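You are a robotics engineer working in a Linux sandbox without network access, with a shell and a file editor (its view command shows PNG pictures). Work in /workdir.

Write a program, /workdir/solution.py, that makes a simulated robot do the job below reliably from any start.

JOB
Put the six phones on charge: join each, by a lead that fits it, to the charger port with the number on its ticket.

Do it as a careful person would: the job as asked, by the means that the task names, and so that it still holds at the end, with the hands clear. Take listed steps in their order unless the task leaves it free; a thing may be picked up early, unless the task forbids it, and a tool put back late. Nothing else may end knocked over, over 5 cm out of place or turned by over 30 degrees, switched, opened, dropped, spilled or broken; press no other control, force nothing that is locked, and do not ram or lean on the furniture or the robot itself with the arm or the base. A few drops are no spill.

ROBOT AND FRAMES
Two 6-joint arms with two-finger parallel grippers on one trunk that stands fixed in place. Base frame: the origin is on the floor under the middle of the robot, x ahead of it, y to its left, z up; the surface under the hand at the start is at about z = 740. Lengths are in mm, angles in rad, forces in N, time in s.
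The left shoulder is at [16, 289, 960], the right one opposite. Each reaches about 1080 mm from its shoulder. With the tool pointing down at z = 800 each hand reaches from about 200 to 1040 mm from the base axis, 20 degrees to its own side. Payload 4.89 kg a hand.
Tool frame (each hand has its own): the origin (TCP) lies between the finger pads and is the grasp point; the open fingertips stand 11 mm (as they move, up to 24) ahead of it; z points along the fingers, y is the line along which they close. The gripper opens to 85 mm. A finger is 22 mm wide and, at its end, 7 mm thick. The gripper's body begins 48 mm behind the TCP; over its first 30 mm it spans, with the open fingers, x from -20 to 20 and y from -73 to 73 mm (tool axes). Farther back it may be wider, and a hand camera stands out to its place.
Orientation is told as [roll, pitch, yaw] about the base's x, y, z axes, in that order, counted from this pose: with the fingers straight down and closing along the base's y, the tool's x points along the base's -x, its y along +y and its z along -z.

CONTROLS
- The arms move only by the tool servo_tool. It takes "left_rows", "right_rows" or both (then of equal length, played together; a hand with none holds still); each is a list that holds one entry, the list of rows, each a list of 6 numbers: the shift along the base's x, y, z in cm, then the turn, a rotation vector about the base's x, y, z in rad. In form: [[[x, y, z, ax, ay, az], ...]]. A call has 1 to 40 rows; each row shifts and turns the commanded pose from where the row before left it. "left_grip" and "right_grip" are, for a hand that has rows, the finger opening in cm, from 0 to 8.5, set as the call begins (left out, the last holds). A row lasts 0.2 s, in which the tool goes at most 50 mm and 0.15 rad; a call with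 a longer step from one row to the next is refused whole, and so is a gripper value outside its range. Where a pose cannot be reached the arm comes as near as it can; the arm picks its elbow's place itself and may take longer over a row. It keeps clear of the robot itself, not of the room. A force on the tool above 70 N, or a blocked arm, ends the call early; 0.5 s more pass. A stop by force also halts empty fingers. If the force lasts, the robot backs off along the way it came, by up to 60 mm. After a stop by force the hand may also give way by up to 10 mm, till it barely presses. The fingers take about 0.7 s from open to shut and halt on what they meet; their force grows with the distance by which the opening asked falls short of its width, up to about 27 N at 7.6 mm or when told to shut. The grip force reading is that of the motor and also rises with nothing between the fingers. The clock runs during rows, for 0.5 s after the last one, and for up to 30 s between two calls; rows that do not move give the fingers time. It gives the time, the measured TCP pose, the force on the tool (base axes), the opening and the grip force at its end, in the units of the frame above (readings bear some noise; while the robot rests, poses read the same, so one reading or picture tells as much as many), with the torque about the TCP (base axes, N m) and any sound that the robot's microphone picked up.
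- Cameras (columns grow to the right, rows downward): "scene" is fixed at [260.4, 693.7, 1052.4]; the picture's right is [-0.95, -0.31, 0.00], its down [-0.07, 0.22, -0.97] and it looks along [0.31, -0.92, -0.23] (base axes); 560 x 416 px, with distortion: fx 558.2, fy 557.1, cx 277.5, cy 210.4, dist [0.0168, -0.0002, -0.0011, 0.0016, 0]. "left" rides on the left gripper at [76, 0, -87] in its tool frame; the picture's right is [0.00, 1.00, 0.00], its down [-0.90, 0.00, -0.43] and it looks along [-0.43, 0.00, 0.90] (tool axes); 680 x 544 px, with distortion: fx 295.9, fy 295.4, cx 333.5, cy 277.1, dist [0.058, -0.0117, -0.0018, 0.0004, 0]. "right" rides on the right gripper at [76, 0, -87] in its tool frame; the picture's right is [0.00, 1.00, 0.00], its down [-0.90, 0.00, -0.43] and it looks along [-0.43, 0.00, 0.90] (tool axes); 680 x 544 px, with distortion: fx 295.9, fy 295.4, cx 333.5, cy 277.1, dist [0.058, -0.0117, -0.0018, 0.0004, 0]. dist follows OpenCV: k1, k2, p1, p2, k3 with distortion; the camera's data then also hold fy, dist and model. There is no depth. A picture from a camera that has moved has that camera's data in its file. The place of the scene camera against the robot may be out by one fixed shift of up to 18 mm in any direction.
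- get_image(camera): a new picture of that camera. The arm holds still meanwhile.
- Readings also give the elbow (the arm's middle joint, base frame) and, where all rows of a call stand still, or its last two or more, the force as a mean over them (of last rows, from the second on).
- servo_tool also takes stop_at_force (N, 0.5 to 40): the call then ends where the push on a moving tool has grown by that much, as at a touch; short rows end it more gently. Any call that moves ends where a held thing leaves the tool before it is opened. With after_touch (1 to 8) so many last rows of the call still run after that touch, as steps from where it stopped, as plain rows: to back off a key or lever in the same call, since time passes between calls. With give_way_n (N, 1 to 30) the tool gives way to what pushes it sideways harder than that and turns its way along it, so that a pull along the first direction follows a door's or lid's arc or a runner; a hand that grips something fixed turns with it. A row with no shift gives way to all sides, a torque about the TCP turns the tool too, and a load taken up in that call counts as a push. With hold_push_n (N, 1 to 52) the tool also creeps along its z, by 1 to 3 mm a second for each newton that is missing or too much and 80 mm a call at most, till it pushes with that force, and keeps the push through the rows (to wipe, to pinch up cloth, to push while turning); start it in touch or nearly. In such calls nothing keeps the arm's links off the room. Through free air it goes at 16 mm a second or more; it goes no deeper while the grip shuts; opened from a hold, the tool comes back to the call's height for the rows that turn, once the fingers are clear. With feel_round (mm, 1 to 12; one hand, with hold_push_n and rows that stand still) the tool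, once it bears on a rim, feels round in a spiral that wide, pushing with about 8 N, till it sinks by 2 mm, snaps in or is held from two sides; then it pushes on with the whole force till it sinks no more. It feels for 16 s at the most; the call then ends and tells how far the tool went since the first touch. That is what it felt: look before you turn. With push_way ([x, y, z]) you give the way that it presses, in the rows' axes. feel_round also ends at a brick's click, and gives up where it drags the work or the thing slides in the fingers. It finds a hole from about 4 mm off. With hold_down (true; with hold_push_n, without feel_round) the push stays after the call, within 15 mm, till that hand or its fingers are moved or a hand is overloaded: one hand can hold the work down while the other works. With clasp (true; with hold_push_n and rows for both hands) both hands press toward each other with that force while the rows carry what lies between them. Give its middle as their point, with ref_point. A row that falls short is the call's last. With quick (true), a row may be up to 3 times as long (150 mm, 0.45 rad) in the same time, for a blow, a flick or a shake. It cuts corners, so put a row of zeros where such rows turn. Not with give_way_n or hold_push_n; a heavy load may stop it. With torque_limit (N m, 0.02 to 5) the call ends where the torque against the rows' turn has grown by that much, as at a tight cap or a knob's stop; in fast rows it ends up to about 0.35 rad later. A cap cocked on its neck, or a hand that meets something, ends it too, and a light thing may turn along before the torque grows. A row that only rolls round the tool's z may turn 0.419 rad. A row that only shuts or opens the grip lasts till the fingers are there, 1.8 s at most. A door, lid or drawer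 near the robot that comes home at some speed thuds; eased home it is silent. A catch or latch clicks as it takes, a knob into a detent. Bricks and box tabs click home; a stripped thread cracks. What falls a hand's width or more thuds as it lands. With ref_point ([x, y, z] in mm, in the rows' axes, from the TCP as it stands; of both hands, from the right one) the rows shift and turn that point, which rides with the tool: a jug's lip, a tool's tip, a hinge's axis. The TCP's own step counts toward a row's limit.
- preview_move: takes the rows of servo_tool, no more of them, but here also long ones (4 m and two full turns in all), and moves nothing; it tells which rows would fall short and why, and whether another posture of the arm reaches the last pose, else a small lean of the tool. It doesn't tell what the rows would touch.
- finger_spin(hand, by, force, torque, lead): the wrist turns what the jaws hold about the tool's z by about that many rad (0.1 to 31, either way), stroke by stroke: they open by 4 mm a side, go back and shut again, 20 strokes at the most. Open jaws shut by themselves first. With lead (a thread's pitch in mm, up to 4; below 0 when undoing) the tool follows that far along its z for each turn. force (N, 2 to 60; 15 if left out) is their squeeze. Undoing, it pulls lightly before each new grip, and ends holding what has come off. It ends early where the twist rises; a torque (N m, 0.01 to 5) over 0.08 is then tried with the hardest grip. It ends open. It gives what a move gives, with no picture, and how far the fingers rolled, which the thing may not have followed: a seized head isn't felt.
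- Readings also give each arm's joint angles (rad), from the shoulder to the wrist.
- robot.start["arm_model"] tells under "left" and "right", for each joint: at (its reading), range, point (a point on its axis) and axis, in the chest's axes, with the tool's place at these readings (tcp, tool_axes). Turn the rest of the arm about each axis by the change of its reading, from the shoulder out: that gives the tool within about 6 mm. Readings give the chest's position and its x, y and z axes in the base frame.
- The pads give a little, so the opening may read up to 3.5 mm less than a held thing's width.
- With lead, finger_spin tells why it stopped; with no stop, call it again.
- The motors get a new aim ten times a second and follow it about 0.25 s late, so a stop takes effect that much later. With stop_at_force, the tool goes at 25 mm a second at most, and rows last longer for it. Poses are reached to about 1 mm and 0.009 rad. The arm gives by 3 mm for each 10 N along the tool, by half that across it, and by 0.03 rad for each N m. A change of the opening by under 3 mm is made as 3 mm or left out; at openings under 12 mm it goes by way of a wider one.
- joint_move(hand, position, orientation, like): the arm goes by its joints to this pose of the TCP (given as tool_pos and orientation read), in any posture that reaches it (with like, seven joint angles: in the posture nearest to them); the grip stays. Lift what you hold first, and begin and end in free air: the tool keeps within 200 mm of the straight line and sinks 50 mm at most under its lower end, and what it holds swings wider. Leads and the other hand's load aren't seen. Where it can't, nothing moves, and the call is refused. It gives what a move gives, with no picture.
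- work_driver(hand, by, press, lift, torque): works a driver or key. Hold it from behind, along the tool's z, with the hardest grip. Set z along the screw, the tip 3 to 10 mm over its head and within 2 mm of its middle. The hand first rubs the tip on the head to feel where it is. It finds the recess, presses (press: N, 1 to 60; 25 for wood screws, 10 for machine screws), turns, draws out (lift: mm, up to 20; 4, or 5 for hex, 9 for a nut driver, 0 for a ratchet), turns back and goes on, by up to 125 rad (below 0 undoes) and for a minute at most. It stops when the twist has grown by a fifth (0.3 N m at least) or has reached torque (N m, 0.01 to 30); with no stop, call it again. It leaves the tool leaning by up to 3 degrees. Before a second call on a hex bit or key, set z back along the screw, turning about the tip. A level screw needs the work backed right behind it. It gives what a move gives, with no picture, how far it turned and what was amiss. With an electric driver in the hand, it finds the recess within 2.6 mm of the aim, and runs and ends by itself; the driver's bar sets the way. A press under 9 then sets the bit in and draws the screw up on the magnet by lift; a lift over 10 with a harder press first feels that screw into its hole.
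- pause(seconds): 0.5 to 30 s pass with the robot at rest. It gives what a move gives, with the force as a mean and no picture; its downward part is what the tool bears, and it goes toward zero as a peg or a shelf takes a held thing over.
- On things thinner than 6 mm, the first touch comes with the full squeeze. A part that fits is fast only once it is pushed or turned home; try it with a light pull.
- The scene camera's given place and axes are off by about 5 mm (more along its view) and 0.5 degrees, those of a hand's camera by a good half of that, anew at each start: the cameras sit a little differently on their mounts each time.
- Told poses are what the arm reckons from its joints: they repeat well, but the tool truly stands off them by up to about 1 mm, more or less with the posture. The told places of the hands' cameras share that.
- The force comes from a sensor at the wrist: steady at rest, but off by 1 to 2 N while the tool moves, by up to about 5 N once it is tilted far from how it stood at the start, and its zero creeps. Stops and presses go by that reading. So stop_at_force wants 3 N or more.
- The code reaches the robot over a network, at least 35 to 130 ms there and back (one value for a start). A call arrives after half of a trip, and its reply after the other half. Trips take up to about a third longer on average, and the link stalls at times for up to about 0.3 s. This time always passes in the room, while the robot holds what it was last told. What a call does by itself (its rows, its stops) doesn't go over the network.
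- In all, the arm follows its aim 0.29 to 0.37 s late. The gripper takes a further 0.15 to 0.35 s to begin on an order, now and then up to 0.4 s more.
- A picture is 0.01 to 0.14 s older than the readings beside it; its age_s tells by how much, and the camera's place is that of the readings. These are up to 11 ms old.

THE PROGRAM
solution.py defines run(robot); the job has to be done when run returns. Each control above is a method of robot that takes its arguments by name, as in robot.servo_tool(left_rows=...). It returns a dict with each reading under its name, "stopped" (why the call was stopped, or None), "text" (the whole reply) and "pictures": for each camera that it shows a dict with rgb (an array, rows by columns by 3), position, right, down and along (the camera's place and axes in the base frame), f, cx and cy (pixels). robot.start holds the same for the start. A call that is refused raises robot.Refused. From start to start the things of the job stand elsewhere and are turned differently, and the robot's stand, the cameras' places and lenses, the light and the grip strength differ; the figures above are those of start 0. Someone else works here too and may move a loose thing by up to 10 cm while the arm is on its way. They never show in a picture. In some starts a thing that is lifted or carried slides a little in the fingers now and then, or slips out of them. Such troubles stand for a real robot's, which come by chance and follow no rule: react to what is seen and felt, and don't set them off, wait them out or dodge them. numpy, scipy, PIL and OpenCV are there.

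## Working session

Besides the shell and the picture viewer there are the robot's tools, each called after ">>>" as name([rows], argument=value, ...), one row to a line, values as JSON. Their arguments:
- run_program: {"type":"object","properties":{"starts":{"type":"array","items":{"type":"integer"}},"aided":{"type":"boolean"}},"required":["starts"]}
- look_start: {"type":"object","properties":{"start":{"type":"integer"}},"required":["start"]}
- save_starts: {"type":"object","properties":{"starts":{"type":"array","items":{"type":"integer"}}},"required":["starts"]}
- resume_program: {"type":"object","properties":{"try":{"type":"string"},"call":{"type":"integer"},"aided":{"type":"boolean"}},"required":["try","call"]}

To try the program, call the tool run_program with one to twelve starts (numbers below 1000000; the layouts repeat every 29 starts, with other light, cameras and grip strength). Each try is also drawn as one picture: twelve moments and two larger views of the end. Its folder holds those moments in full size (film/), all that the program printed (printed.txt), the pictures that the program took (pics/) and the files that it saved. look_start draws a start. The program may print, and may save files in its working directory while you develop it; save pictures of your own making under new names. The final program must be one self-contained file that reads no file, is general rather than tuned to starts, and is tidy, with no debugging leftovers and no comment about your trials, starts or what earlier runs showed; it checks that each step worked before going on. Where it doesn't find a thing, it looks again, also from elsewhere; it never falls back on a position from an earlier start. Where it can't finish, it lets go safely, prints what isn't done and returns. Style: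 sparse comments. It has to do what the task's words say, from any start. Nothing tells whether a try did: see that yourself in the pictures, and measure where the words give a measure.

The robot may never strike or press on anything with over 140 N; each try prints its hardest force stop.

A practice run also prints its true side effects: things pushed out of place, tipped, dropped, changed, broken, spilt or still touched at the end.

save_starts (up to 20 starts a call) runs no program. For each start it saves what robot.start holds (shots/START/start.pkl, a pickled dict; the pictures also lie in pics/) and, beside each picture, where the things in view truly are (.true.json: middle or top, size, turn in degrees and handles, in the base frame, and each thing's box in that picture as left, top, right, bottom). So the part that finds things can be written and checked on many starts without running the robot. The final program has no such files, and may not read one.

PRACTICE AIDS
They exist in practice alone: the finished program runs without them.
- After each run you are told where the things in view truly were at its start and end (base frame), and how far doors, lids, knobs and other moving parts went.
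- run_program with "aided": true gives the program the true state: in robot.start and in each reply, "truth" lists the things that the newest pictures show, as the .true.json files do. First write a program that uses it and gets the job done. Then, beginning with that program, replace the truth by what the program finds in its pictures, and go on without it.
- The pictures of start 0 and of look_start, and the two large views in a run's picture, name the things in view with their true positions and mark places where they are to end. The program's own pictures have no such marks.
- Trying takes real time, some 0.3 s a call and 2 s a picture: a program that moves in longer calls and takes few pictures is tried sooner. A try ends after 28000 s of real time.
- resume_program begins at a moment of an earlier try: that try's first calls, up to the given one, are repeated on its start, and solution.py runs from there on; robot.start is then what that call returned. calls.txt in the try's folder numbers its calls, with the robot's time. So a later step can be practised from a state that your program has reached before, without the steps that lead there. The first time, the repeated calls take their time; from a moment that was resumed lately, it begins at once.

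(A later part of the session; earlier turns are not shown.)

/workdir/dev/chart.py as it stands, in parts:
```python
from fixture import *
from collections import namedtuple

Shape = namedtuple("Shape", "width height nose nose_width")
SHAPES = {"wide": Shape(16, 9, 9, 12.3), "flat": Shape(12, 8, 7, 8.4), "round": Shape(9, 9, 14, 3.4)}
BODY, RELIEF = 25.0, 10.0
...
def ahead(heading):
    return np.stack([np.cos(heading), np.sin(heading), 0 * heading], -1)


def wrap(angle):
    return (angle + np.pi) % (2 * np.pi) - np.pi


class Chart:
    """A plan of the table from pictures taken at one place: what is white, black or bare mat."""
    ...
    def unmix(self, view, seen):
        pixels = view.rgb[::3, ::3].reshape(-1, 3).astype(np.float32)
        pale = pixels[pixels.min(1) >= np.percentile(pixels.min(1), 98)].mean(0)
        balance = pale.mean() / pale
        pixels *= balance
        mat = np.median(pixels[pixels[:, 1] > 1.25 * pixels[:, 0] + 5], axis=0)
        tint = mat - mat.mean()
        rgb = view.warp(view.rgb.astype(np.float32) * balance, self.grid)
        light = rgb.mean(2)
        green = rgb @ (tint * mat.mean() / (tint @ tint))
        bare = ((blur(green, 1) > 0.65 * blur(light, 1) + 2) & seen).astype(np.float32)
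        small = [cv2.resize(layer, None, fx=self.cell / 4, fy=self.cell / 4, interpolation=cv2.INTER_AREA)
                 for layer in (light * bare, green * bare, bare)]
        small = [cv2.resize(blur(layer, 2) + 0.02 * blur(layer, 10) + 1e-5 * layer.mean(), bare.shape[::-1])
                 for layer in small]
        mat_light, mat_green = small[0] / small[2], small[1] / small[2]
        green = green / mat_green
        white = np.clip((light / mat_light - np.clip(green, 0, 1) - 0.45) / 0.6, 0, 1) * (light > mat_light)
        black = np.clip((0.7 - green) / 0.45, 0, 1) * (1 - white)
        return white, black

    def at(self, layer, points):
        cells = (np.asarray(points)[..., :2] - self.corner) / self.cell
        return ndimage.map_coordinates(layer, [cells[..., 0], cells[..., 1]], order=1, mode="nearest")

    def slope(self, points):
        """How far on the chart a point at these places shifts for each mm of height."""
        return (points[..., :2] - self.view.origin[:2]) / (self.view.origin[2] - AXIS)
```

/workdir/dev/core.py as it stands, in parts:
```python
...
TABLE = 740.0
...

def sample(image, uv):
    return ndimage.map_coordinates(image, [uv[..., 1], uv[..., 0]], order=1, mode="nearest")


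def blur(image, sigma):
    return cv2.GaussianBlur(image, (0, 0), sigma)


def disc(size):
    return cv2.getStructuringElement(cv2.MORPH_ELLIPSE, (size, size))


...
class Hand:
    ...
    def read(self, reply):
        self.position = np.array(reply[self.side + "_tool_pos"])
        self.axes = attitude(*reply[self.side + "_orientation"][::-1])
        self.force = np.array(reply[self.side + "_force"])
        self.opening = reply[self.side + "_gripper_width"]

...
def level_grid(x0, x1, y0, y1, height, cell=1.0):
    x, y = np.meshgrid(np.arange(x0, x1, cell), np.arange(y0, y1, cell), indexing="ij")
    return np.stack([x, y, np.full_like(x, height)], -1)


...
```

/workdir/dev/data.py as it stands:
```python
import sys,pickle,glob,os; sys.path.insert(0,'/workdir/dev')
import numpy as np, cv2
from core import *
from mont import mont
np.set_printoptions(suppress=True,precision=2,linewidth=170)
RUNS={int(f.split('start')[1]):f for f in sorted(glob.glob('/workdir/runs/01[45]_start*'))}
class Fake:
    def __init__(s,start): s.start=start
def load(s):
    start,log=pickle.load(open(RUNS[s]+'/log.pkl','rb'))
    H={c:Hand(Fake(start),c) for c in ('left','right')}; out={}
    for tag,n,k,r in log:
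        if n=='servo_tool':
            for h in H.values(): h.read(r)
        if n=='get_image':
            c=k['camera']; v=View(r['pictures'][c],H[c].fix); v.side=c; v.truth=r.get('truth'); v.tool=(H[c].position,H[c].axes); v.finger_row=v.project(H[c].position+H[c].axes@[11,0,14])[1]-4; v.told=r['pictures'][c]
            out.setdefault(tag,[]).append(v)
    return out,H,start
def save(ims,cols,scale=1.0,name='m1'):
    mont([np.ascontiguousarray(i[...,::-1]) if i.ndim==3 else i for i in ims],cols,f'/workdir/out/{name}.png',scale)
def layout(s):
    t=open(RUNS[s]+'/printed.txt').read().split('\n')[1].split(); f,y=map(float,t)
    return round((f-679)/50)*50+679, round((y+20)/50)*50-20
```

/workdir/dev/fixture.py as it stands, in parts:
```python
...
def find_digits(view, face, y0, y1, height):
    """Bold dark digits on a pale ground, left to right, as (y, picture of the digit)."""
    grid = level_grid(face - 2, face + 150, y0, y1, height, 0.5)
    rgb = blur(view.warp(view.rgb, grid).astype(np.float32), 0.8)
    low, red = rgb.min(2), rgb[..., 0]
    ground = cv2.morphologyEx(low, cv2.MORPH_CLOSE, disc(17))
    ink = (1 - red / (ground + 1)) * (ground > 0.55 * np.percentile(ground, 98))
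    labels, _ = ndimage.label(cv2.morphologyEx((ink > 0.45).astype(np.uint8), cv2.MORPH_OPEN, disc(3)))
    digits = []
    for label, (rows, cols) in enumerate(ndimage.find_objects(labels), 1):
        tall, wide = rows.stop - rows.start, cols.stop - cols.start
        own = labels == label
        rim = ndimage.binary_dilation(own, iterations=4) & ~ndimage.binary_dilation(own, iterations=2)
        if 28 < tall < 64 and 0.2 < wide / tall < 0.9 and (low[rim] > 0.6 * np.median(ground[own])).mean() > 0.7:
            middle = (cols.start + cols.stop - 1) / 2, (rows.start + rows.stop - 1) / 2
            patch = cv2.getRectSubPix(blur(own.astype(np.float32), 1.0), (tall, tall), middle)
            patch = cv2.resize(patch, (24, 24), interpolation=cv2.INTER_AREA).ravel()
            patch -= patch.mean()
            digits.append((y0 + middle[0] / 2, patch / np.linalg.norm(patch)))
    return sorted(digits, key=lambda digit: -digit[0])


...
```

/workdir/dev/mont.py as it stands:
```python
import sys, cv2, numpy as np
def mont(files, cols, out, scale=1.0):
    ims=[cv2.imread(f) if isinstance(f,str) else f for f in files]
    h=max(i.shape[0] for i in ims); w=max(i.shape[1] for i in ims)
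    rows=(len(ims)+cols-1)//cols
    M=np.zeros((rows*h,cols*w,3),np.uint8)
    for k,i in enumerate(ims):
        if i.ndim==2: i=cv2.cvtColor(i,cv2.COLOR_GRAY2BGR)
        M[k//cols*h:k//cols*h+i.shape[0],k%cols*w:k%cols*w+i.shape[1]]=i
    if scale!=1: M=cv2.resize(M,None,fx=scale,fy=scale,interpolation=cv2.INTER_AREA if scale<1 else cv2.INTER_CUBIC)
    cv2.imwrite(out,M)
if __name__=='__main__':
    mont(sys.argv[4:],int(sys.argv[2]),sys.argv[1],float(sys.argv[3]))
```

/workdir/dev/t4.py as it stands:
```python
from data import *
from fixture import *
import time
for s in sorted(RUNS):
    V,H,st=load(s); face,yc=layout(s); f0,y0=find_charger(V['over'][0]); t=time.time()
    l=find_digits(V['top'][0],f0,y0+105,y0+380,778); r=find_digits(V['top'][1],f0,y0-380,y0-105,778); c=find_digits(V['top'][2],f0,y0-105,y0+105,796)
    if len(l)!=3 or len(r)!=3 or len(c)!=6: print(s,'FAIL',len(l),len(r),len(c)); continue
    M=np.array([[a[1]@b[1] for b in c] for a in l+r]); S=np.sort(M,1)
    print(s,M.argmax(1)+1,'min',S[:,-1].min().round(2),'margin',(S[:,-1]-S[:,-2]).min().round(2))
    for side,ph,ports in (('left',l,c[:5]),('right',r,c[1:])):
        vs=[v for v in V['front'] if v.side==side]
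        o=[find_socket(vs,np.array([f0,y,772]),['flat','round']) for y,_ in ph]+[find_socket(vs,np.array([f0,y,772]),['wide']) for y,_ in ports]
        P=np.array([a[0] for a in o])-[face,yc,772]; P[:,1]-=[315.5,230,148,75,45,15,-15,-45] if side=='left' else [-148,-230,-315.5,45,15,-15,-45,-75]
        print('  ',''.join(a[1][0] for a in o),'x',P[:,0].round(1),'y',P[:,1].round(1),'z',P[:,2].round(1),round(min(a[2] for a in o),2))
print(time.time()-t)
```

View /workdir/out/m1.png

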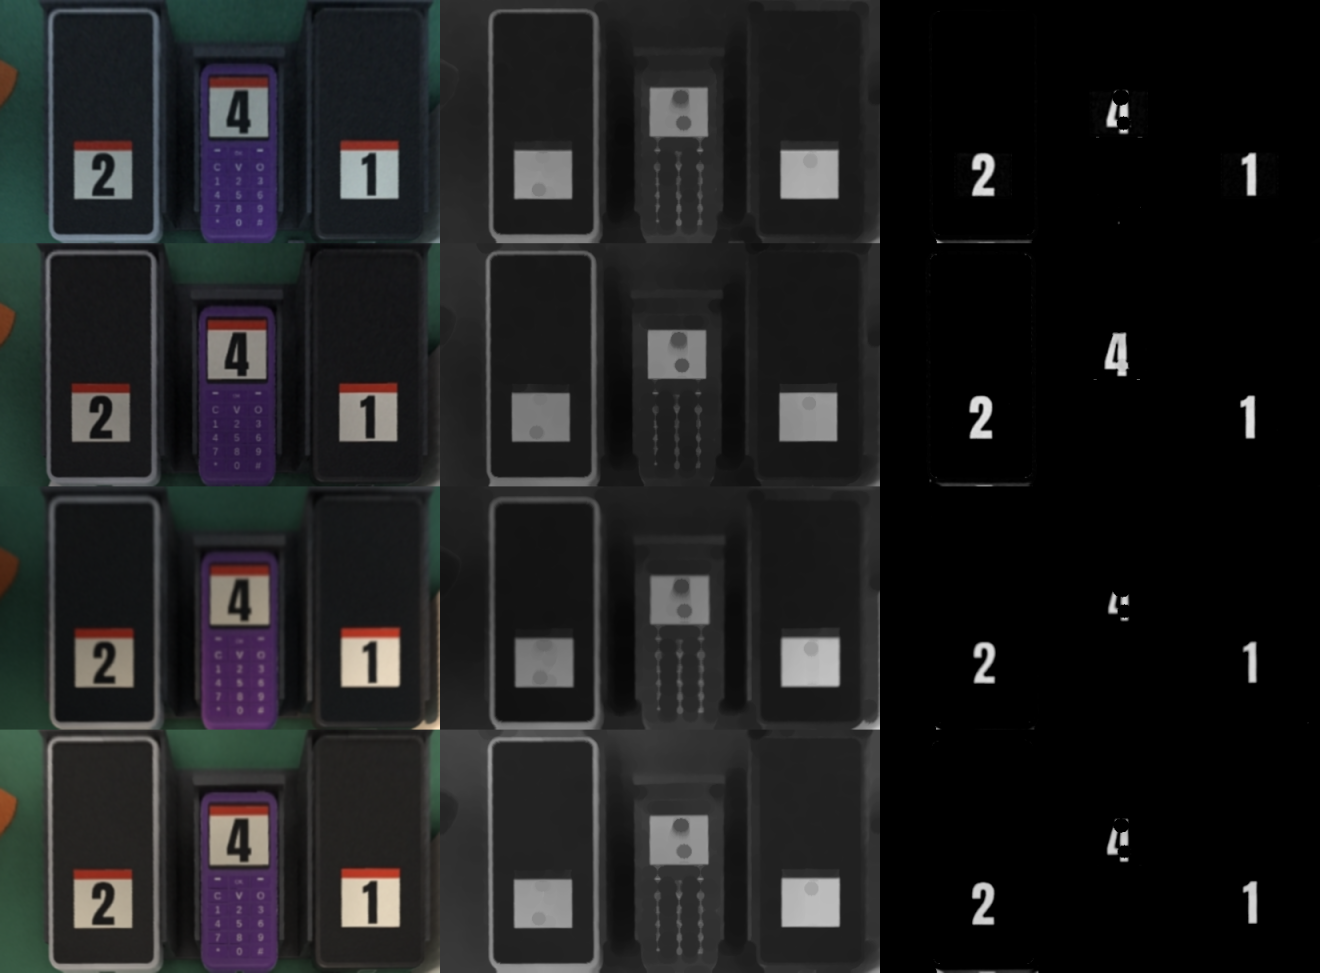

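```bash
cd /workdir/dev; python3 - <<'E'
s=open('fixture.py').read()
s=s.replace("ground = cv2.morphologyEx(low, cv2.MORPH_CLOSE, disc(17))","ground = cv2.morphologyEx(cv2.morphologyEx(low, cv2.MORPH_OPEN, disc(11)), cv2.MORPH_CLOSE, np.ones((1, 57)))")
s=s.replace("(ground > 0.55 * np.percentile(ground, 98))","(ground > 0.4 * np.percentile(ground, 98))")
s=s.replace('''        rim = ndimage.binary_dilation(own, iterations=4) & ~ndimage.binary_dilation(own, iterations=2)
''','').replace(" and (low[rim] > 0.6 * np.median(ground[own])).mean() > 0.7"," and (low[rows, cols] > 0.75 * ground[rows, cols]).any()")
s=s.replace("        own = labels == label\n        if 28","        if 28").replace("blur(own.astype(np.float32), 1.0)","blur((labels == label).astype(np.float32), 1.0)")
open('fixture.py','w').write(s)
s=open('t4.py').read()
s=s.replace("    for side,ph","    continue\n    for side,ph")
open('t4.py','w').write(s)
E
python3 t4.py
```

```text
0 [2 4 1 3 6 5] min 0.98 margin 0.17
1 [2 4 1 3 6 5] min 0.99 margin 0.14
2 [2 4 1 3 6 5] min 0.98 margin 0.16
3 [2 4 1 3 6 5] min 0.97 margin 0.17
4 [2 4 1 3 6 5] min 0.97 margin 0.16
5 [2 4 1 3 6 5] min 0.99 margin 0.15
6 [2 4 1 3 6 5] min 0.98 margin 0.16
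7 [2 4 1 3 6 5] min 0.99 margin 0.15
8 [2 4 1 3 6 5] min 0.98 margin 0.15
9 [2 4 1 3 6 5] min 0.98 margin 0.14
10 [2 4 1 3 6 5] min 0.99 margin 0.16
11 [2 4 1 3 6 5] min 0.99 margin 0.17
12 [2 4 1 3 6 5] min 0.98 margin 0.15
13 [2 4 1 3 6 5] min 0.97 margin 0.19
22 [2 4 1 3 6 5] min 0.98 margin 0.14
25 [2 4 1 3 6 5] min 0.98 margin 0.17
0.19920706748962402
```

```bash
cd /workdir/dev; python3 - <<'E'
s=open('chart.py').read()
old=s[s.index("        green = green / mat_green"):s.index("        return white, black")]
new='''        stray = np.linalg.norm(rgb - light[..., None] - green[..., None] * tint / mat.mean(), axis=2) / (light + 25)
        green = np.clip(green / mat_green, 0, 1) * np.clip((0.45 - stray) / 0.2, 0, 1)
        bright = np.maximum(mat_light, 0.8 * np.median(mat_light))
        white = np.clip((light / bright - green - 0.45) / 0.6, 0, 1) * np.clip(light / bright * 5 - 4.5, 0, 1)
        black = np.clip((0.7 - green) / 0.45, 0, 1) * (1 - white)
'''
s=s.replace(old,new)
s+='''

class Plug:
    def __init__(self, kind, colour, pose, score=1.0):
        self.kind, self.colour, self.score, self.shape = kind, colour, score, SHAPES[kind]
        self.middle = np.array([pose[0], pose[1], TABLE + self.shape.height / 2])
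        self.heading = float(wrap(pose[2]))

    def point(self, along, across=0.0):
        return (self.middle + np.multiply.outer(along, ahead(self.heading))
                + np.multiply.outer(across, ahead(self.heading + np.pi / 2)))


def plug_edges(shape):
    """Rows of: place along and across, outward normal, half height, weight, is metal."""
    w, h, n, end = shape.width / 2, shape.height / 2 - 1, shape.nose_width / 2, BODY / 2
    rows = [[a, w, 0, 1, h, 1, 0] for a in np.linspace(2 - end, end - 2, 7)]
    rows += [[-end, b, -1, 0, h, (w - 3) / 2.5, 0] for b in np.linspace(4, max(4, w - 1), 2)]
    rows += [[end, (w + n) / 2, 1, 0, h, 1, 0], [end + shape.nose, n / 2, 1, 0, 0.5, 1.5, 1]]
    rows += [[end + a * shape.nose, n, 0, 1, 1, 0.7, 1] for a in (0.4, 0.75)]
    rows += [[-end - a, b, 0, 1, 1, 0.8, 0] for a, b in ((4, 3), (8, 2.5), (13, 2))]
    return np.r_[rows, np.array(rows) * [1, -1, 1, -1, 1, 1, 1]]


def plug_score(chart, kind, colour, poses, margin):
    """How well plugs at these poses (x, y, heading) fit the chart, 1 at best."""
    shape, layer = SHAPES[kind], getattr(chart, colour)
    edges = plug_edges(shape)
    u = ahead(poses[:, 2:])[..., :2]
    v = u[..., ::-1] * [-1, 1]
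    middle = poses[:, None, :2]
    places, normals = (edges[:, i:i + 1] * u + edges[:, i + 1:i + 2] * v for i in (0, 2))
    lean = chart.slope(middle) * edges[:, 4:5]
    inside = places - normals * np.minimum(margin, np.abs(edges[:, 1:2]))
    points = middle + np.array([[inside + lean, inside - lean],
                                [places + margin * normals + lean, places + margin * normals - lean]])
    metal = edges[:, 6] > 0
    values = np.empty(points.shape[:-1])
    values[..., metal] = chart.at(chart.cover, points[..., metal, :])
    values[..., ~metal] = chart.at(layer, points[..., ~metal, :])
    within, beyond = values.min(1)
    core = chart.at(layer, middle + np.linspace(-9, 9, 5)[:, None] * u).mean(1)
    return (within - beyond) @ edges[:, 5] / edges[:, 5].sum() + 0.5 * (core - 1)


def fit_plug(chart, kind, colour, pose):
    around = np.stack(np.meshgrid(*[[0, -1, 1]] * 3), -1).reshape(-1, 3) * [1, 1, 0.06]
    finest = max(1.2 * chart.cell, 0.8)
    for step, margin in ((1.5, 2), (1.5, 2), (1, 1.5), (0.7, finest), (0.5, finest), (0.3, finest), (0.15, finest)):
        scores = plug_score(chart, kind, colour, pose + step * around, margin)
        pose = (pose + step * around)[scores.argmax()]
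    return Plug(kind, colour, pose, scores.max())


def find_plugs(chart, limit):
    """Likely plugs lying before x = limit, best first; they may overlap."""
    found = []
    stride = max(1, round(2.5 / chart.cell))
    headings = np.arange(24) * np.pi / 12
    for colour, kinds in (("white", ("wide", "flat")), ("black", ("wide", "round"))):
        layer = getattr(chart, colour)
        thick = (blur(layer, 2.5 / chart.cell) > 0.72) & (blur(layer, 10 / chart.cell) < 0.8)
        seeds = chart.grid[::stride, ::stride][(thick & (chart.grid[..., 0] < limit))[::stride, ::stride]]
        poses = np.c_[np.repeat(seeds[:, :2], 24, 0), np.tile(headings, len(seeds))]
        for kind in kinds if len(seeds) else ():
            scores = np.concatenate([plug_score(chart, kind, colour, part, 2.2)
                                     for part in np.array_split(poses, 1 + len(poses) // 2000)])
            while scores.max() > 0.35:
                pose = poses[scores.argmax()]
                found.append(fit_plug(chart, kind, colour, pose))
                scores[(np.hypot(*(poses - pose)[:, :2].T) < 9) & (np.abs(wrap(poses[:, 2] - pose[2])) < 0.9)] = 0
    return sorted(found, key=lambda plug: -plug.score)


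def distinct(plugs):
    kept = []
    for plug in plugs:
        spine = plug.point(np.linspace(-11, 14, 6))[:, None, :2]
        if all(np.linalg.norm(spine - other.point(np.linspace(-11, 14, 6))[:, :2], axis=2).mean(1).min() > 0
               and np.linalg.norm(spine - other.point(np.linspace(-11, 14, 6))[:, :2], axis=2).min(1).mean() > 8.5
               for other in kept):
            kept.append(plug)
    return kept
'''
open('chart.py','w').write(s)
E
cat > t5.py <<'E'
from data import *
from chart import *
import time
K={'w':'wide','s':'flat','r':'round'}
def tp(t):
    k=K[t['name'][0]]; a=np.radians(t['yaw']+90); return Plug(k,'',[*(np.array(t['centre'])-ahead(a)*(SHAPES[k].nose-10)/2)[:2],a])
E1=[];E2=[]
for s in sorted(RUNS):
    V,H,st=load(s); face,yc=layout(s); t0=time.time(); F=[]
    for i,sg in ((0,1),(1,-1)):
        c=Chart([V['far'][i],V['near'][i]],face-400,face+40,yc+sg*190-330,yc+sg*190+330,1.0)
        F+=[p for p in find_plugs(c,face+10) if sg*(p.middle[1]-yc)>-15]
    A=sorted(F,key=lambda p:-p.score); F=distinct(A); dt=time.time()-t0
    T=[t for t in st['truth'] if 'plug' in t['name']]
    T=[tp(t) for t in [t for t in T if t['centre'][1]>yc+30]+[t for t in T if not t['centre'][1]>yc+30]]
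    bad=[];cs=[];mg=[]
    for t,v in zip(T,V['close']):
        p=min(F,key=lambda p:np.linalg.norm(p.middle-t.middle)); e=np.r_[(p.middle-t.middle)@t.point(np.array([1,0]),np.array([0,1])).T-(p.middle-t.middle)@t.middle,np.degrees(wrap(p.heading-t.heading))]; E1.append(e)
        if p.kind!=t.kind or abs(e).max()>4: bad.append((t.kind,p.kind,e))
        alt=[q.score for q in A if np.linalg.norm(q.middle-p.middle)<10 and (q.kind!=p.kind or abs(wrap(q.heading-p.heading))>.3)]; mg.append(p.score-max(alt+[0]))
        x,y=t.middle[:2]; c=Chart([v],x-60,x+60,y-60,y+60,.5)
        p=min(distinct(find_plugs(c,face+10)),key=lambda p:np.linalg.norm(p.middle-t.middle)); e=np.r_[(p.middle-t.middle)@ahead(t.heading),(p.middle-t.middle)@ahead(t.heading+np.pi/2),np.degrees(wrap(p.heading-t.heading))]; E2.append(e); cs.append(p.score)
        if p.kind!=t.kind or abs(e).max()>3: bad.append(('close',t.kind,p.kind,e))
    print(s,len(T),'12th',np.array([p.score for p in F])[9:14],'margin',round(min(mg),2),'close',round(min(cs),2),round(dt,1),bad)
print(np.mean(E1,0),np.std(E1,0),np.mean(E2,0),np.std(E2,0))
E
python3 t5.py
```

```text
0 10 12th [0.63 0.63 0.57 0.57 0.36] margin 0.06 close 0.61 10.3 []
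1 10 12th [0.74 0.71 0.55 0.55 0.42] margin 0.07 close 0.57 11.5 []
2 10 12th [0.71 0.67 0.64 0.52 0.39] margin 0.07 close 0.51 7.7 []
3 10 12th [0.67 0.63 0.63 0.59 0.43] margin 0.12 close 0.56 12.7 []
4 10 12th [0.72 0.71 0.67 0.52 0.43] margin 0.15 close 0.51 8.9 []
5 10 12th [0.74 0.69 0.62 0.54 0.43] margin 0.14 close 0.59 9.8 []
6 10 12th [0.71 0.67 0.67 0.55 0.39] margin 0.11 close 0.58 9.5 []
7 10 12th [0.7  0.68 0.61 0.57 0.36] margin 0.06 close 0.53 8.7 []
8 10 12th [0.78 0.76 0.72 0.5  0.37] margin 0.16 close 0.62 8.6 []
9 10 12th [0.74 0.72 0.66 0.49 0.41] margin 0.1 close 0.68 10.9 []
10 10 12th [0.71 0.69 0.66 0.51 0.43] margin 0.12 close 0.64 8.2 []
11 10 12th [0.69 0.65 0.62 0.46 0.42] margin 0.1 close 0.73 8.1 []
12 10 12th [0.76 0.72 0.67 0.52 0.36] margin 0.1 close 0.54 7.1 []
13 10 12th [0.67 0.66 0.6  0.54 0.42] margin 0.05 close 0.64 9.2 []
22 10 12th [0.74 0.73 0.64 0.56 0.44] margin 0.11 close 0.61 8.1 []
25 10 12th [0.76 0.76 0.64 0.54 0.45] margin 0.1 close 0.61 7.7 []
[0.05 0.15 0.23] [0.84 0.74 1.07] [ 0.45 -0.04 -0.06] [0.68 0.59 0.48]
```

```bash
cd /workdir/dev; python3 - <<'E'
s=open('chart.py').read()
s=s.replace('''        cells = (np.asarray(points)[..., :2] - self.corner) / self.cell
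        return ndimage.map_coordinates(layer, [cells[..., 0], cells[..., 1]], order=1, mode="nearest")
''','''        return sample(layer, ((np.asarray(points)[..., :2] - self.corner) / self.cell)[..., ::-1])
''')
old=s[s.index("def plug_score"):s.index("def fit_plug")]
new='''def plug_score(chart, kind, colour, poses, margin):
    """How well plugs at these poses (x, y, heading) fit the chart, 1 at best."""
    edges, layer = plug_edges(SHAPES[kind]), getattr(chart, colour)
    place, normal, (half, weight, metal) = edges[:, :2] @ [1, 1j], edges[:, 2:4] @ [1, 1j], edges[:, 4:].T
    middle, turn = poses[:, :2] @ [[1], [1j]], np.exp(1j * poses[:, 2:])
    rims = np.array([place - normal * np.minimum(margin, np.abs(place.imag)), place + normal * margin])
    lean = np.multiply.outer([1, -1], chart.slope(poses) @ [[1], [1j]] * half)
    points = middle + turn * rims[:, None, None] + lean
    within, beyond = np.where(metal, chart.at(chart.cover, planar(points)), chart.at(layer, planar(points))).min(1)
    core = chart.at(layer, planar(middle + turn * np.linspace(-9, 9, 5))).mean(1)
    return (within - beyond) @ weight / weight.sum() + 0.5 * (core - 1)


def planar(numbers):
    return np.stack([numbers.real, numbers.imag], -1)


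'''
s=s.replace(old,new)
old=s[s.index("def find_plugs"):]
new='''def find_plugs(chart, allowed):
    """Likely plugs in the allowed cells of the chart, best first; they may overlap."""
    found = []
    for colour, kinds in (("white", ("wide", "flat")), ("black", ("wide", "round"))):
        mass = blur(getattr(chart, colour), 3 / chart.cell)
        seeds = (mass > 0.62) & (mass > cv2.dilate(mass, disc(int(5 / chart.cell) | 1)) - 0.03) & allowed
        seeds = chart.grid[seeds][:, :2]
        seeds = seeds[np.unique(np.round(seeds / 4), axis=0, return_index=True)[1]]
        poses = np.c_[np.repeat(seeds, 24, 0), np.tile(np.arange(24) * np.pi / 12, len(seeds))]
        for kind in kinds if len(seeds) else ():
            scores = plug_score(chart, kind, colour, poses, 2.2)
            while scores.max() > 0.38:
                pose = poses[scores.argmax()]
                found.append(fit_plug(chart, kind, colour, pose))
                scores[(np.hypot(*(poses - pose)[:, :2].T) < 9) & (np.abs(wrap(poses[:, 2] - pose[2])) < 0.9)] = 0
    return sorted(found, key=lambda plug: -plug.score)


def distinct(plugs):
    kept = []
    spine = np.linspace(-20, 14, 12)
    for plug in plugs:
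        gaps = (np.linalg.norm(plug.point(spine[3:])[:, None] - other.point(spine), axis=2) for other in kept)
        if all(gap.min(1).mean() > 8.5 for gap in gaps):
            kept.append(plug)
    return kept
'''
s=s.replace(old,new)
open('chart.py','w').write(s)
s=open('core.py').read()
old=s[s.index("def sample"):s.index("def blur")]
s=s.replace(old,'''def sample(image, uv):
    flat = np.asarray(uv, np.float32).reshape(1, -1, 2)
    values = [cv2.remap(image, flat[:, i:i + 32000], None, cv2.INTER_LINEAR, borderMode=cv2.BORDER_REPLICATE)
              for i in range(0, flat.shape[1], 32000)]
    return np.concatenate(values, 1).reshape(np.shape(uv)[:-1])


''')
open('core.py','w').write(s)
s=open('t5.py').read()
s=s.replace("F+=[p for p in find_plugs(c,face+10) if sg*(p.middle[1]-yc)>-15]","ok=lambda c:(c.grid[...,0]<face+np.where(abs(c.grid[...,1]-yc)<105,-4,12)); F+=find_plugs(c,ok(c)&(sg*(c.grid[...,1]-yc)>-20)&(abs(c.grid[...,1]-yc)<470)); C.append(c)").replace("find_plugs(c,face+10)","find_plugs(c,ok(c))").replace("F=[]","F=[]; C=[]")
s=s.replace("    print(s,len(T)","""    for p in F[11:13]:
        c=C[int(p.middle[1]<yc)]; g=level_grid(p.middle[0]-35,p.middle[0]+35,p.middle[1]-35,p.middle[1]+35,0,.33)
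        w,b=c.at(c.white,g),c.at(c.black,g); im=(np.dstack([w+.0*b,w+.4*b,w+b]).clip(0,1)*255).astype(np.uint8)
        for a in (-12,0,12,16,20): cv2.circle(im,tuple(int(k) for k in ((p.point(a)-g[0,0])[:2]/.33)[::-1]),2,(255,0,0),-1)
        im=im[::-1,::-1].copy(); cv2.putText(im,f'{s} {p.kind} {p.score:.2f}',(2,14),0,.5,(255,255,0)); IM.append(im)
    print(s,len(T)""").replace("E1=[];","IM=[];E1=[];")+"save(IM,8,1)\n"
open('t5.py','w').write(s)
E
python3 t5.py
```

```text
0 10 12th [0.63 0.63 0.56] margin 0.05 close 0.61 1.6 []
1 10 12th [0.74 0.72 0.55] margin 0.07 close 0.46 2.1 [('close', 'wide', 'flat', array([-0.58,  1.61,  3.88]))]
2 10 12th [0.72 0.67 0.63 0.36 0.28] margin 0.07 close 0.51 2.5 []
3 10 12th [0.67 0.63 0.51] margin 0.12 close 0.56 2.8 [('wide', 'flat', array([-1.89,  2.13,  8.91]))]
4 10 12th [0.72 0.71 0.67 0.26] margin 0.16 close 0.51 2.7 []
5 10 12th [0.74 0.68 0.62] margin 0.14 close 0.59 1.8 []
6 10 12th [0.71 0.67 0.61] margin 0.08 close 0.58 1.9 []
7 10 12th [0.7  0.68 0.61] margin 0.06 close 0.53 2.3 []
8 10 12th [0.78 0.76 0.72] margin 0.16 close 0.62 1.6 []
9 10 12th [0.74 0.72 0.66 0.3 ] margin 0.11 close 0.68 1.4 []
10 10 12th [0.71 0.69 0.66] margin 0.13 close 0.64 2.5 []
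11 10 12th [0.69 0.62 0.62] margin 0.07 close 0.73 1.6 []
12 10 12th [0.76 0.72 0.67] margin 0.1 close 0.53 2.1 []
13 10 12th [0.67 0.66 0.6 ] margin 0.06 close 0.64 2.3 []
22 10 12th [0.74 0.73 0.64] margin 0.11 close 0.61 1.9 []
25 10 12th [0.76 0.76 0.64] margin 0.1 close 0.61 2.4 []
[0.05 0.15 0.3 ] [0.94 0.73 1.25] [ 0.44 -0.03 -0.01] [0.68 0.61 0.56]
```

View /workdir/out/m1.png

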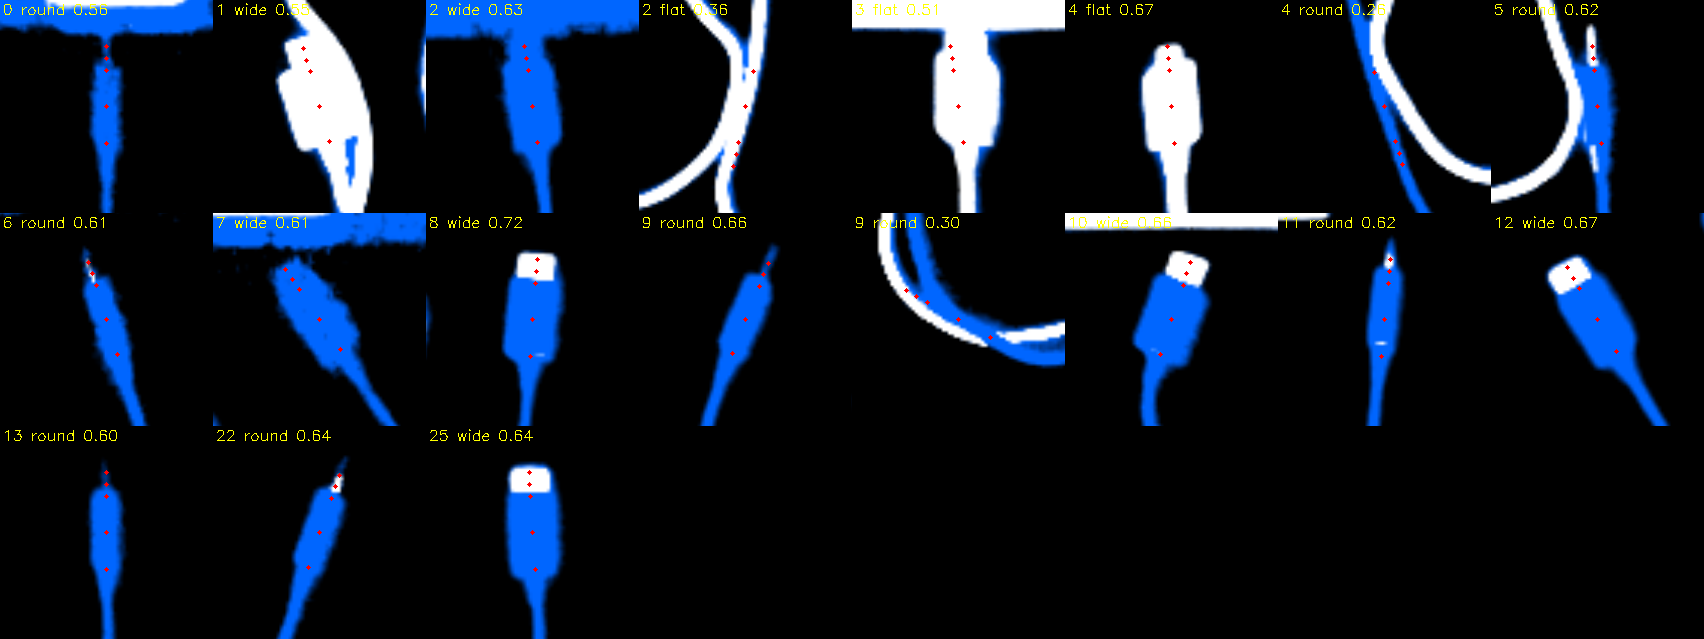

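```bash
cd /workdir/dev; python3 - <<'E'
s=open('chart.py').read()
old=s[s.index("        white = np.clip((light / bright"):s.index("        return white, black")]
new='''        cover = np.clip((0.72 - green) / 0.5, 0, 1)
        white = cover * np.clip((light / bright - 0.95) / 0.25, 0, 1)
        black = cover - white
'''
s=s.replace(old,new)
old=s[s.index("        for kind in kinds if len(seeds)"):s.index("    return sorted(found")]
new='''        scores = np.max([plug_score(chart, kind, colour, poses, 2.5) for kind in kinds], 0) if len(seeds) else [0]
        while np.max(scores) > 0.38:
            pose = poses[scores.argmax()]
            found += [fit_plug(chart, kind, colour, pose) for kind in kinds]
            scores[(np.hypot(*(poses - pose)[:, :2].T) < 7) & (np.abs(wrap(poses[:, 2] - pose[2])) < 0.7)] = 0
'''
s=s.replace(old,new).replace("np.round(seeds / 4)","np.round(seeds / 3)")
old=s[s.index("    for step, margin in ((1.5"):s.index("    return Plug(kind, colour, pose, scores")]
new='''    for step, margin in ((1.6, 2.2), (0.8, 1.5), (0.5, finest), (0.2, finest)):
        for _ in range(4):
            scores = plug_score(chart, kind, colour, pose + step * around, margin)
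            pose = (pose + step * around)[scores.argmax()]
            if scores.argmax() == 0:
                break
'''
s=s.replace(old,new).replace("def plug_edges","@lru_cache\ndef plug_edges").replace("from collections import namedtuple","from collections import namedtuple\nfrom functools import lru_cache")
open('chart.py','w').write(s)
E
python3 t5.py
```

```text
0 10 12th [0.59 0.55 0.52] margin 0.04 close 0.61 2.3 []
1 10 12th [0.72 0.7  0.55] margin 0.09 close 0.57 3.8 []
2 10 12th [0.68 0.64 0.62 0.38] margin 0.07 close 0.51 2.6 []
3 10 12th [0.63 0.61 0.58] margin 0.09 close 0.55 2.3 []
4 10 12th [0.7  0.69 0.69] margin 0.15 close 0.52 2.4 []
5 10 12th [0.73 0.66 0.56] margin 0.11 close 0.56 2.5 []
6 10 12th [0.69 0.64 0.63 0.24] margin 0.11 close 0.57 2.3 []
7 10 12th [0.66 0.66 0.58] margin 0.06 close 0.5 2.3 []
8 10 12th [0.73 0.73 0.69] margin 0.15 close 0.6 3.7 []
9 10 12th [0.72 0.66 0.64 0.27] margin 0.09 close 0.66 2.2 []
10 10 12th [0.66 0.64 0.63] margin 0.1 close 0.62 2.5 []
11 10 12th [0.66 0.62 0.58] margin 0.08 close 0.68 1.9 []
12 10 12th [0.72 0.68 0.65] margin 0.1 close 0.53 2.3 []
13 10 12th [0.65 0.57 0.55 0.23] margin 0.04 close 0.52 3.0 []
22 10 12th [0.71 0.69 0.6 ] margin 0.09 close 0.59 3.5 []
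25 10 12th [0.7  0.7  0.62] margin 0.09 close 0.6 2.4 []
[0.02 0.08 0.1 ] [0.85 0.71 1.01] [ 0.41 -0.03 -0.08] [0.68 0.59 0.5 ]
```

```bash
cd /workdir/dev; cat > trace.py <<'E'
from chart import *

CABLE = 335.0
STRIDE = 4.0


def merged(first, second, colour):
    """The cost of a cable of this colour passing each cell, from the first chart where it has seen the cell."""
    own, cover = (np.where(first.seen, getattr(first, name), getattr(second, name)) for name in (colour, "cover"))
    own = blur(own, 1.0)
    cost = 1 - np.maximum(own / max(0.5, np.percentile(own[own > 0.3], 30)) * 0.9, 0.6 * blur(cover, 1.0))
    return np.where(first.seen | second.seen, np.clip(cost, 0, 1), 0.6).astype(np.float32)


def trace(chart, cost, start, heading, goals):
    """Beam search along a cable. Gives the best (cost, path) to each goal, a (place, heading), and the free path."""
    turns = np.arange(-4, 5) * 0.11
    place, heading, total = np.array([complex(*start[:2])]), np.array([heading]), np.zeros(1)
    history, arrivals = [(place, None)], [(np.inf, None, 0)] * len(goals)
    for step in range(1, int((CABLE + 45) / STRIDE)):
        parent = np.repeat(np.arange(len(place)), len(turns))
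        heading = (heading[:, None] + turns).ravel()
        place = place[parent] + STRIDE * np.exp(1j * heading)
        total = (total[:, None] + 5 * turns ** 2).ravel() + 3 * chart.at(cost, planar(place)) ** 2
        order = np.argsort(total)
        order = order[total[order] < total[order[0]] + 14]
        bins = np.rint(np.c_[planar(place) / 2, wrap(heading) / 0.2][order]) @ [1e6, 1e2, 1]
        keep = order[np.sort(np.unique(bins, return_index=True)[1])[:500]]
        place, heading, total = place[keep], heading[keep], total[keep]
        history.append((place, parent[keep]))
        for index, (goal, way) in enumerate(goals if step * STRIDE > CABLE - 70 else ()):
            miss = (complex(*goal[:2]) - place) * np.exp(-1j * way)
            length = step * STRIDE + miss.real
            final = (total + (miss.imag / 2.5) ** 2 + (miss.real / 4) ** 2 + (wrap(heading - way) / 0.45) ** 2
                     + 4 * np.log1p(((length - CABLE) / 9) ** 2))
            if final.min() < arrivals[index][0]:
                arrivals[index] = final.min(), step, final.argmin()

    def path(step, index):
        points = []
        for places, parents in history[step::-1]:
            points.append(places[index])
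            index = 0 if parents is None else parents[index]
        return planar(np.array(points[::-1]))

    return [(value, path(step, index)) for value, step, index in arrivals], path(40, 0)
E
mv trace.py tracer.py; cat > t6.py <<'E'
from data import *
from tracer import *
import time
ims=[];LL=[]
for s in sorted(RUNS):
    V,H,st=load(s); face,yc=layout(s); F=[];C=[]
    for i,sg in ((0,1),(1,-1)):
        c=Chart([V['far'][i],V['near'][i]],face-400,face+40,yc-520,yc+520,1.0); C.append(c)
        ok=(c.grid[...,0]<face+np.where(abs(c.grid[...,1]-yc)<105,-4,12)); F+=find_plugs(c,ok&(sg*(c.grid[...,1]-yc)>-20)&(abs(c.grid[...,1]-yc)<470))
    F=distinct(sorted(F,key=lambda p:-p.score))[:12]; t0=time.time()
    im=(np.dstack([np.where(C[0].seen,C[0].white,C[1].white)*.5]*2+[np.where(C[0].seen,C[0].cover,C[1].cover)*.5])*255).astype(np.uint8); out=[]
    for col in ('white','black'):
        T=sorted([p for p in F if p.colour==col and p.kind!='wide'],key=lambda p:-p.middle[1]); W=sorted([p for p in F if p.colour==col and p.kind=='wide'],key=lambda p:-p.middle[1])
        R=[]
        for t in T:
            a,b=C if t.middle[1]>yc else C[::-1]
            R.append(trace(a,merged(a,b,col),t.point(-22.5),t.heading+np.pi,[(w.point(-22.5),w.heading) for w in W])[0])
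        M=np.minimum(np.array([[x[0] for x in r] for r in R]),60); i,j=optimize.linear_sum_assignment(M)
        for a,b in zip(i,j):
            P=R[a][b][1]; LL.append((len(P)-1)*4+(W[b].point(-22.5)[:2]-P[-1])@ahead(W[b].heading)[:2])
            cv2.polylines(im,[np.rint((P-C[0].corner)[:,::-1]*8).astype(np.int32)],False,[(255,0,0),(0,255,0),(255,255,0),(255,0,255)][a],1,cv2.LINE_AA,3)
        M2=M.copy(); M2[i,j]=60; out.append((j,M[i,j].round(0),M2.min(1).round(0)))
    print(s,*out[0],*out[1],round(time.time()-t0,1))
    if s in (0,1,4,6,8,9,10,13): ims.append(im[::-1,::-1][:380,120:-60])
print(np.mean(LL),np.std(LL),min(LL),max(LL)); save(ims,2,1)
E
python3 t6.py
```

```text
0 [0 1 2 3] [5. 6. 5. 6.] [60. 14. 11. 60.] [0 1] [6. 5.] [60. 60.] 1.1
1 [0 2 1 3] [5. 6. 7. 7.] [60. 55. 30. 60.] [0 1] [6. 7.] [60. 60.] 1.1
2 [0 1 2 3] [7. 5. 7. 6.] [60. 18. 17. 60.] [0 1] [5. 8.] [60. 60.] 1.1
3 [0 1 2 3] [8. 8. 7. 6.] [60. 60. 29. 60.] [0 1] [6. 7.] [60. 60.] 1.3
4 [0 1 2 3] [6. 5. 5. 6.] [60. 18. 17. 60.] [0 1] [7. 7.] [60. 60.] 1.0
5 [0 1 2 3] [7. 6. 6. 5.] [60. 60. 60. 60.] [0 1] [5. 6.] [60. 60.] 1.0
6 [0 1 2 3] [5. 6. 5. 7.] [60. 60. 60. 60.] [0 1] [6. 7.] [60. 60.] 1.2
7 [0 1 2 3] [5. 5. 6. 7.] [60. 60. 60. 60.] [0 1] [5. 6.] [60. 60.] 1.1
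8 [0 1 2 3] [7. 6. 4. 7.] [60.  6. 10. 60.] [0 1] [6. 5.] [60. 60.] 1.0
9 [0 1 2 3] [7. 6. 7. 5.] [60. 60. 60. 60.] [0 1] [5. 5.] [60. 60.] 1.1
10 [0 1 2 3] [5. 4. 7. 8.] [60. 42. 57. 60.] [0 1] [ 6. 10.] [60. 60.] 1.6
11 [0 1 2 3] [5. 6. 8. 6.] [60. 60. 32. 60.] [0 1] [6. 6.] [60. 60.] 0.9
12 [0 1 2 3] [5. 6. 6. 6.] [60. 60. 60. 60.] [0 1] [5. 5.] [60. 60.] 1.0
13 [0 1 2 3] [6. 4. 7. 5.] [60. 17. 15. 60.] [0 1] [5. 7.] [60. 60.] 1.0
22 [0 1 2 3] [6. 5. 6. 6.] [60. 60. 60. 60.] [0 1] [6. 5.] [60. 60.] 1.0
25 [0 1 2 3] [4. 5. 6. 8.] [60. 60. 60. 60.] [0 1] [6. 6.] [60. 60.] 1.4
329.5856446664928 2.6126886212530858 323.2227283683299 336.06304552282154
```

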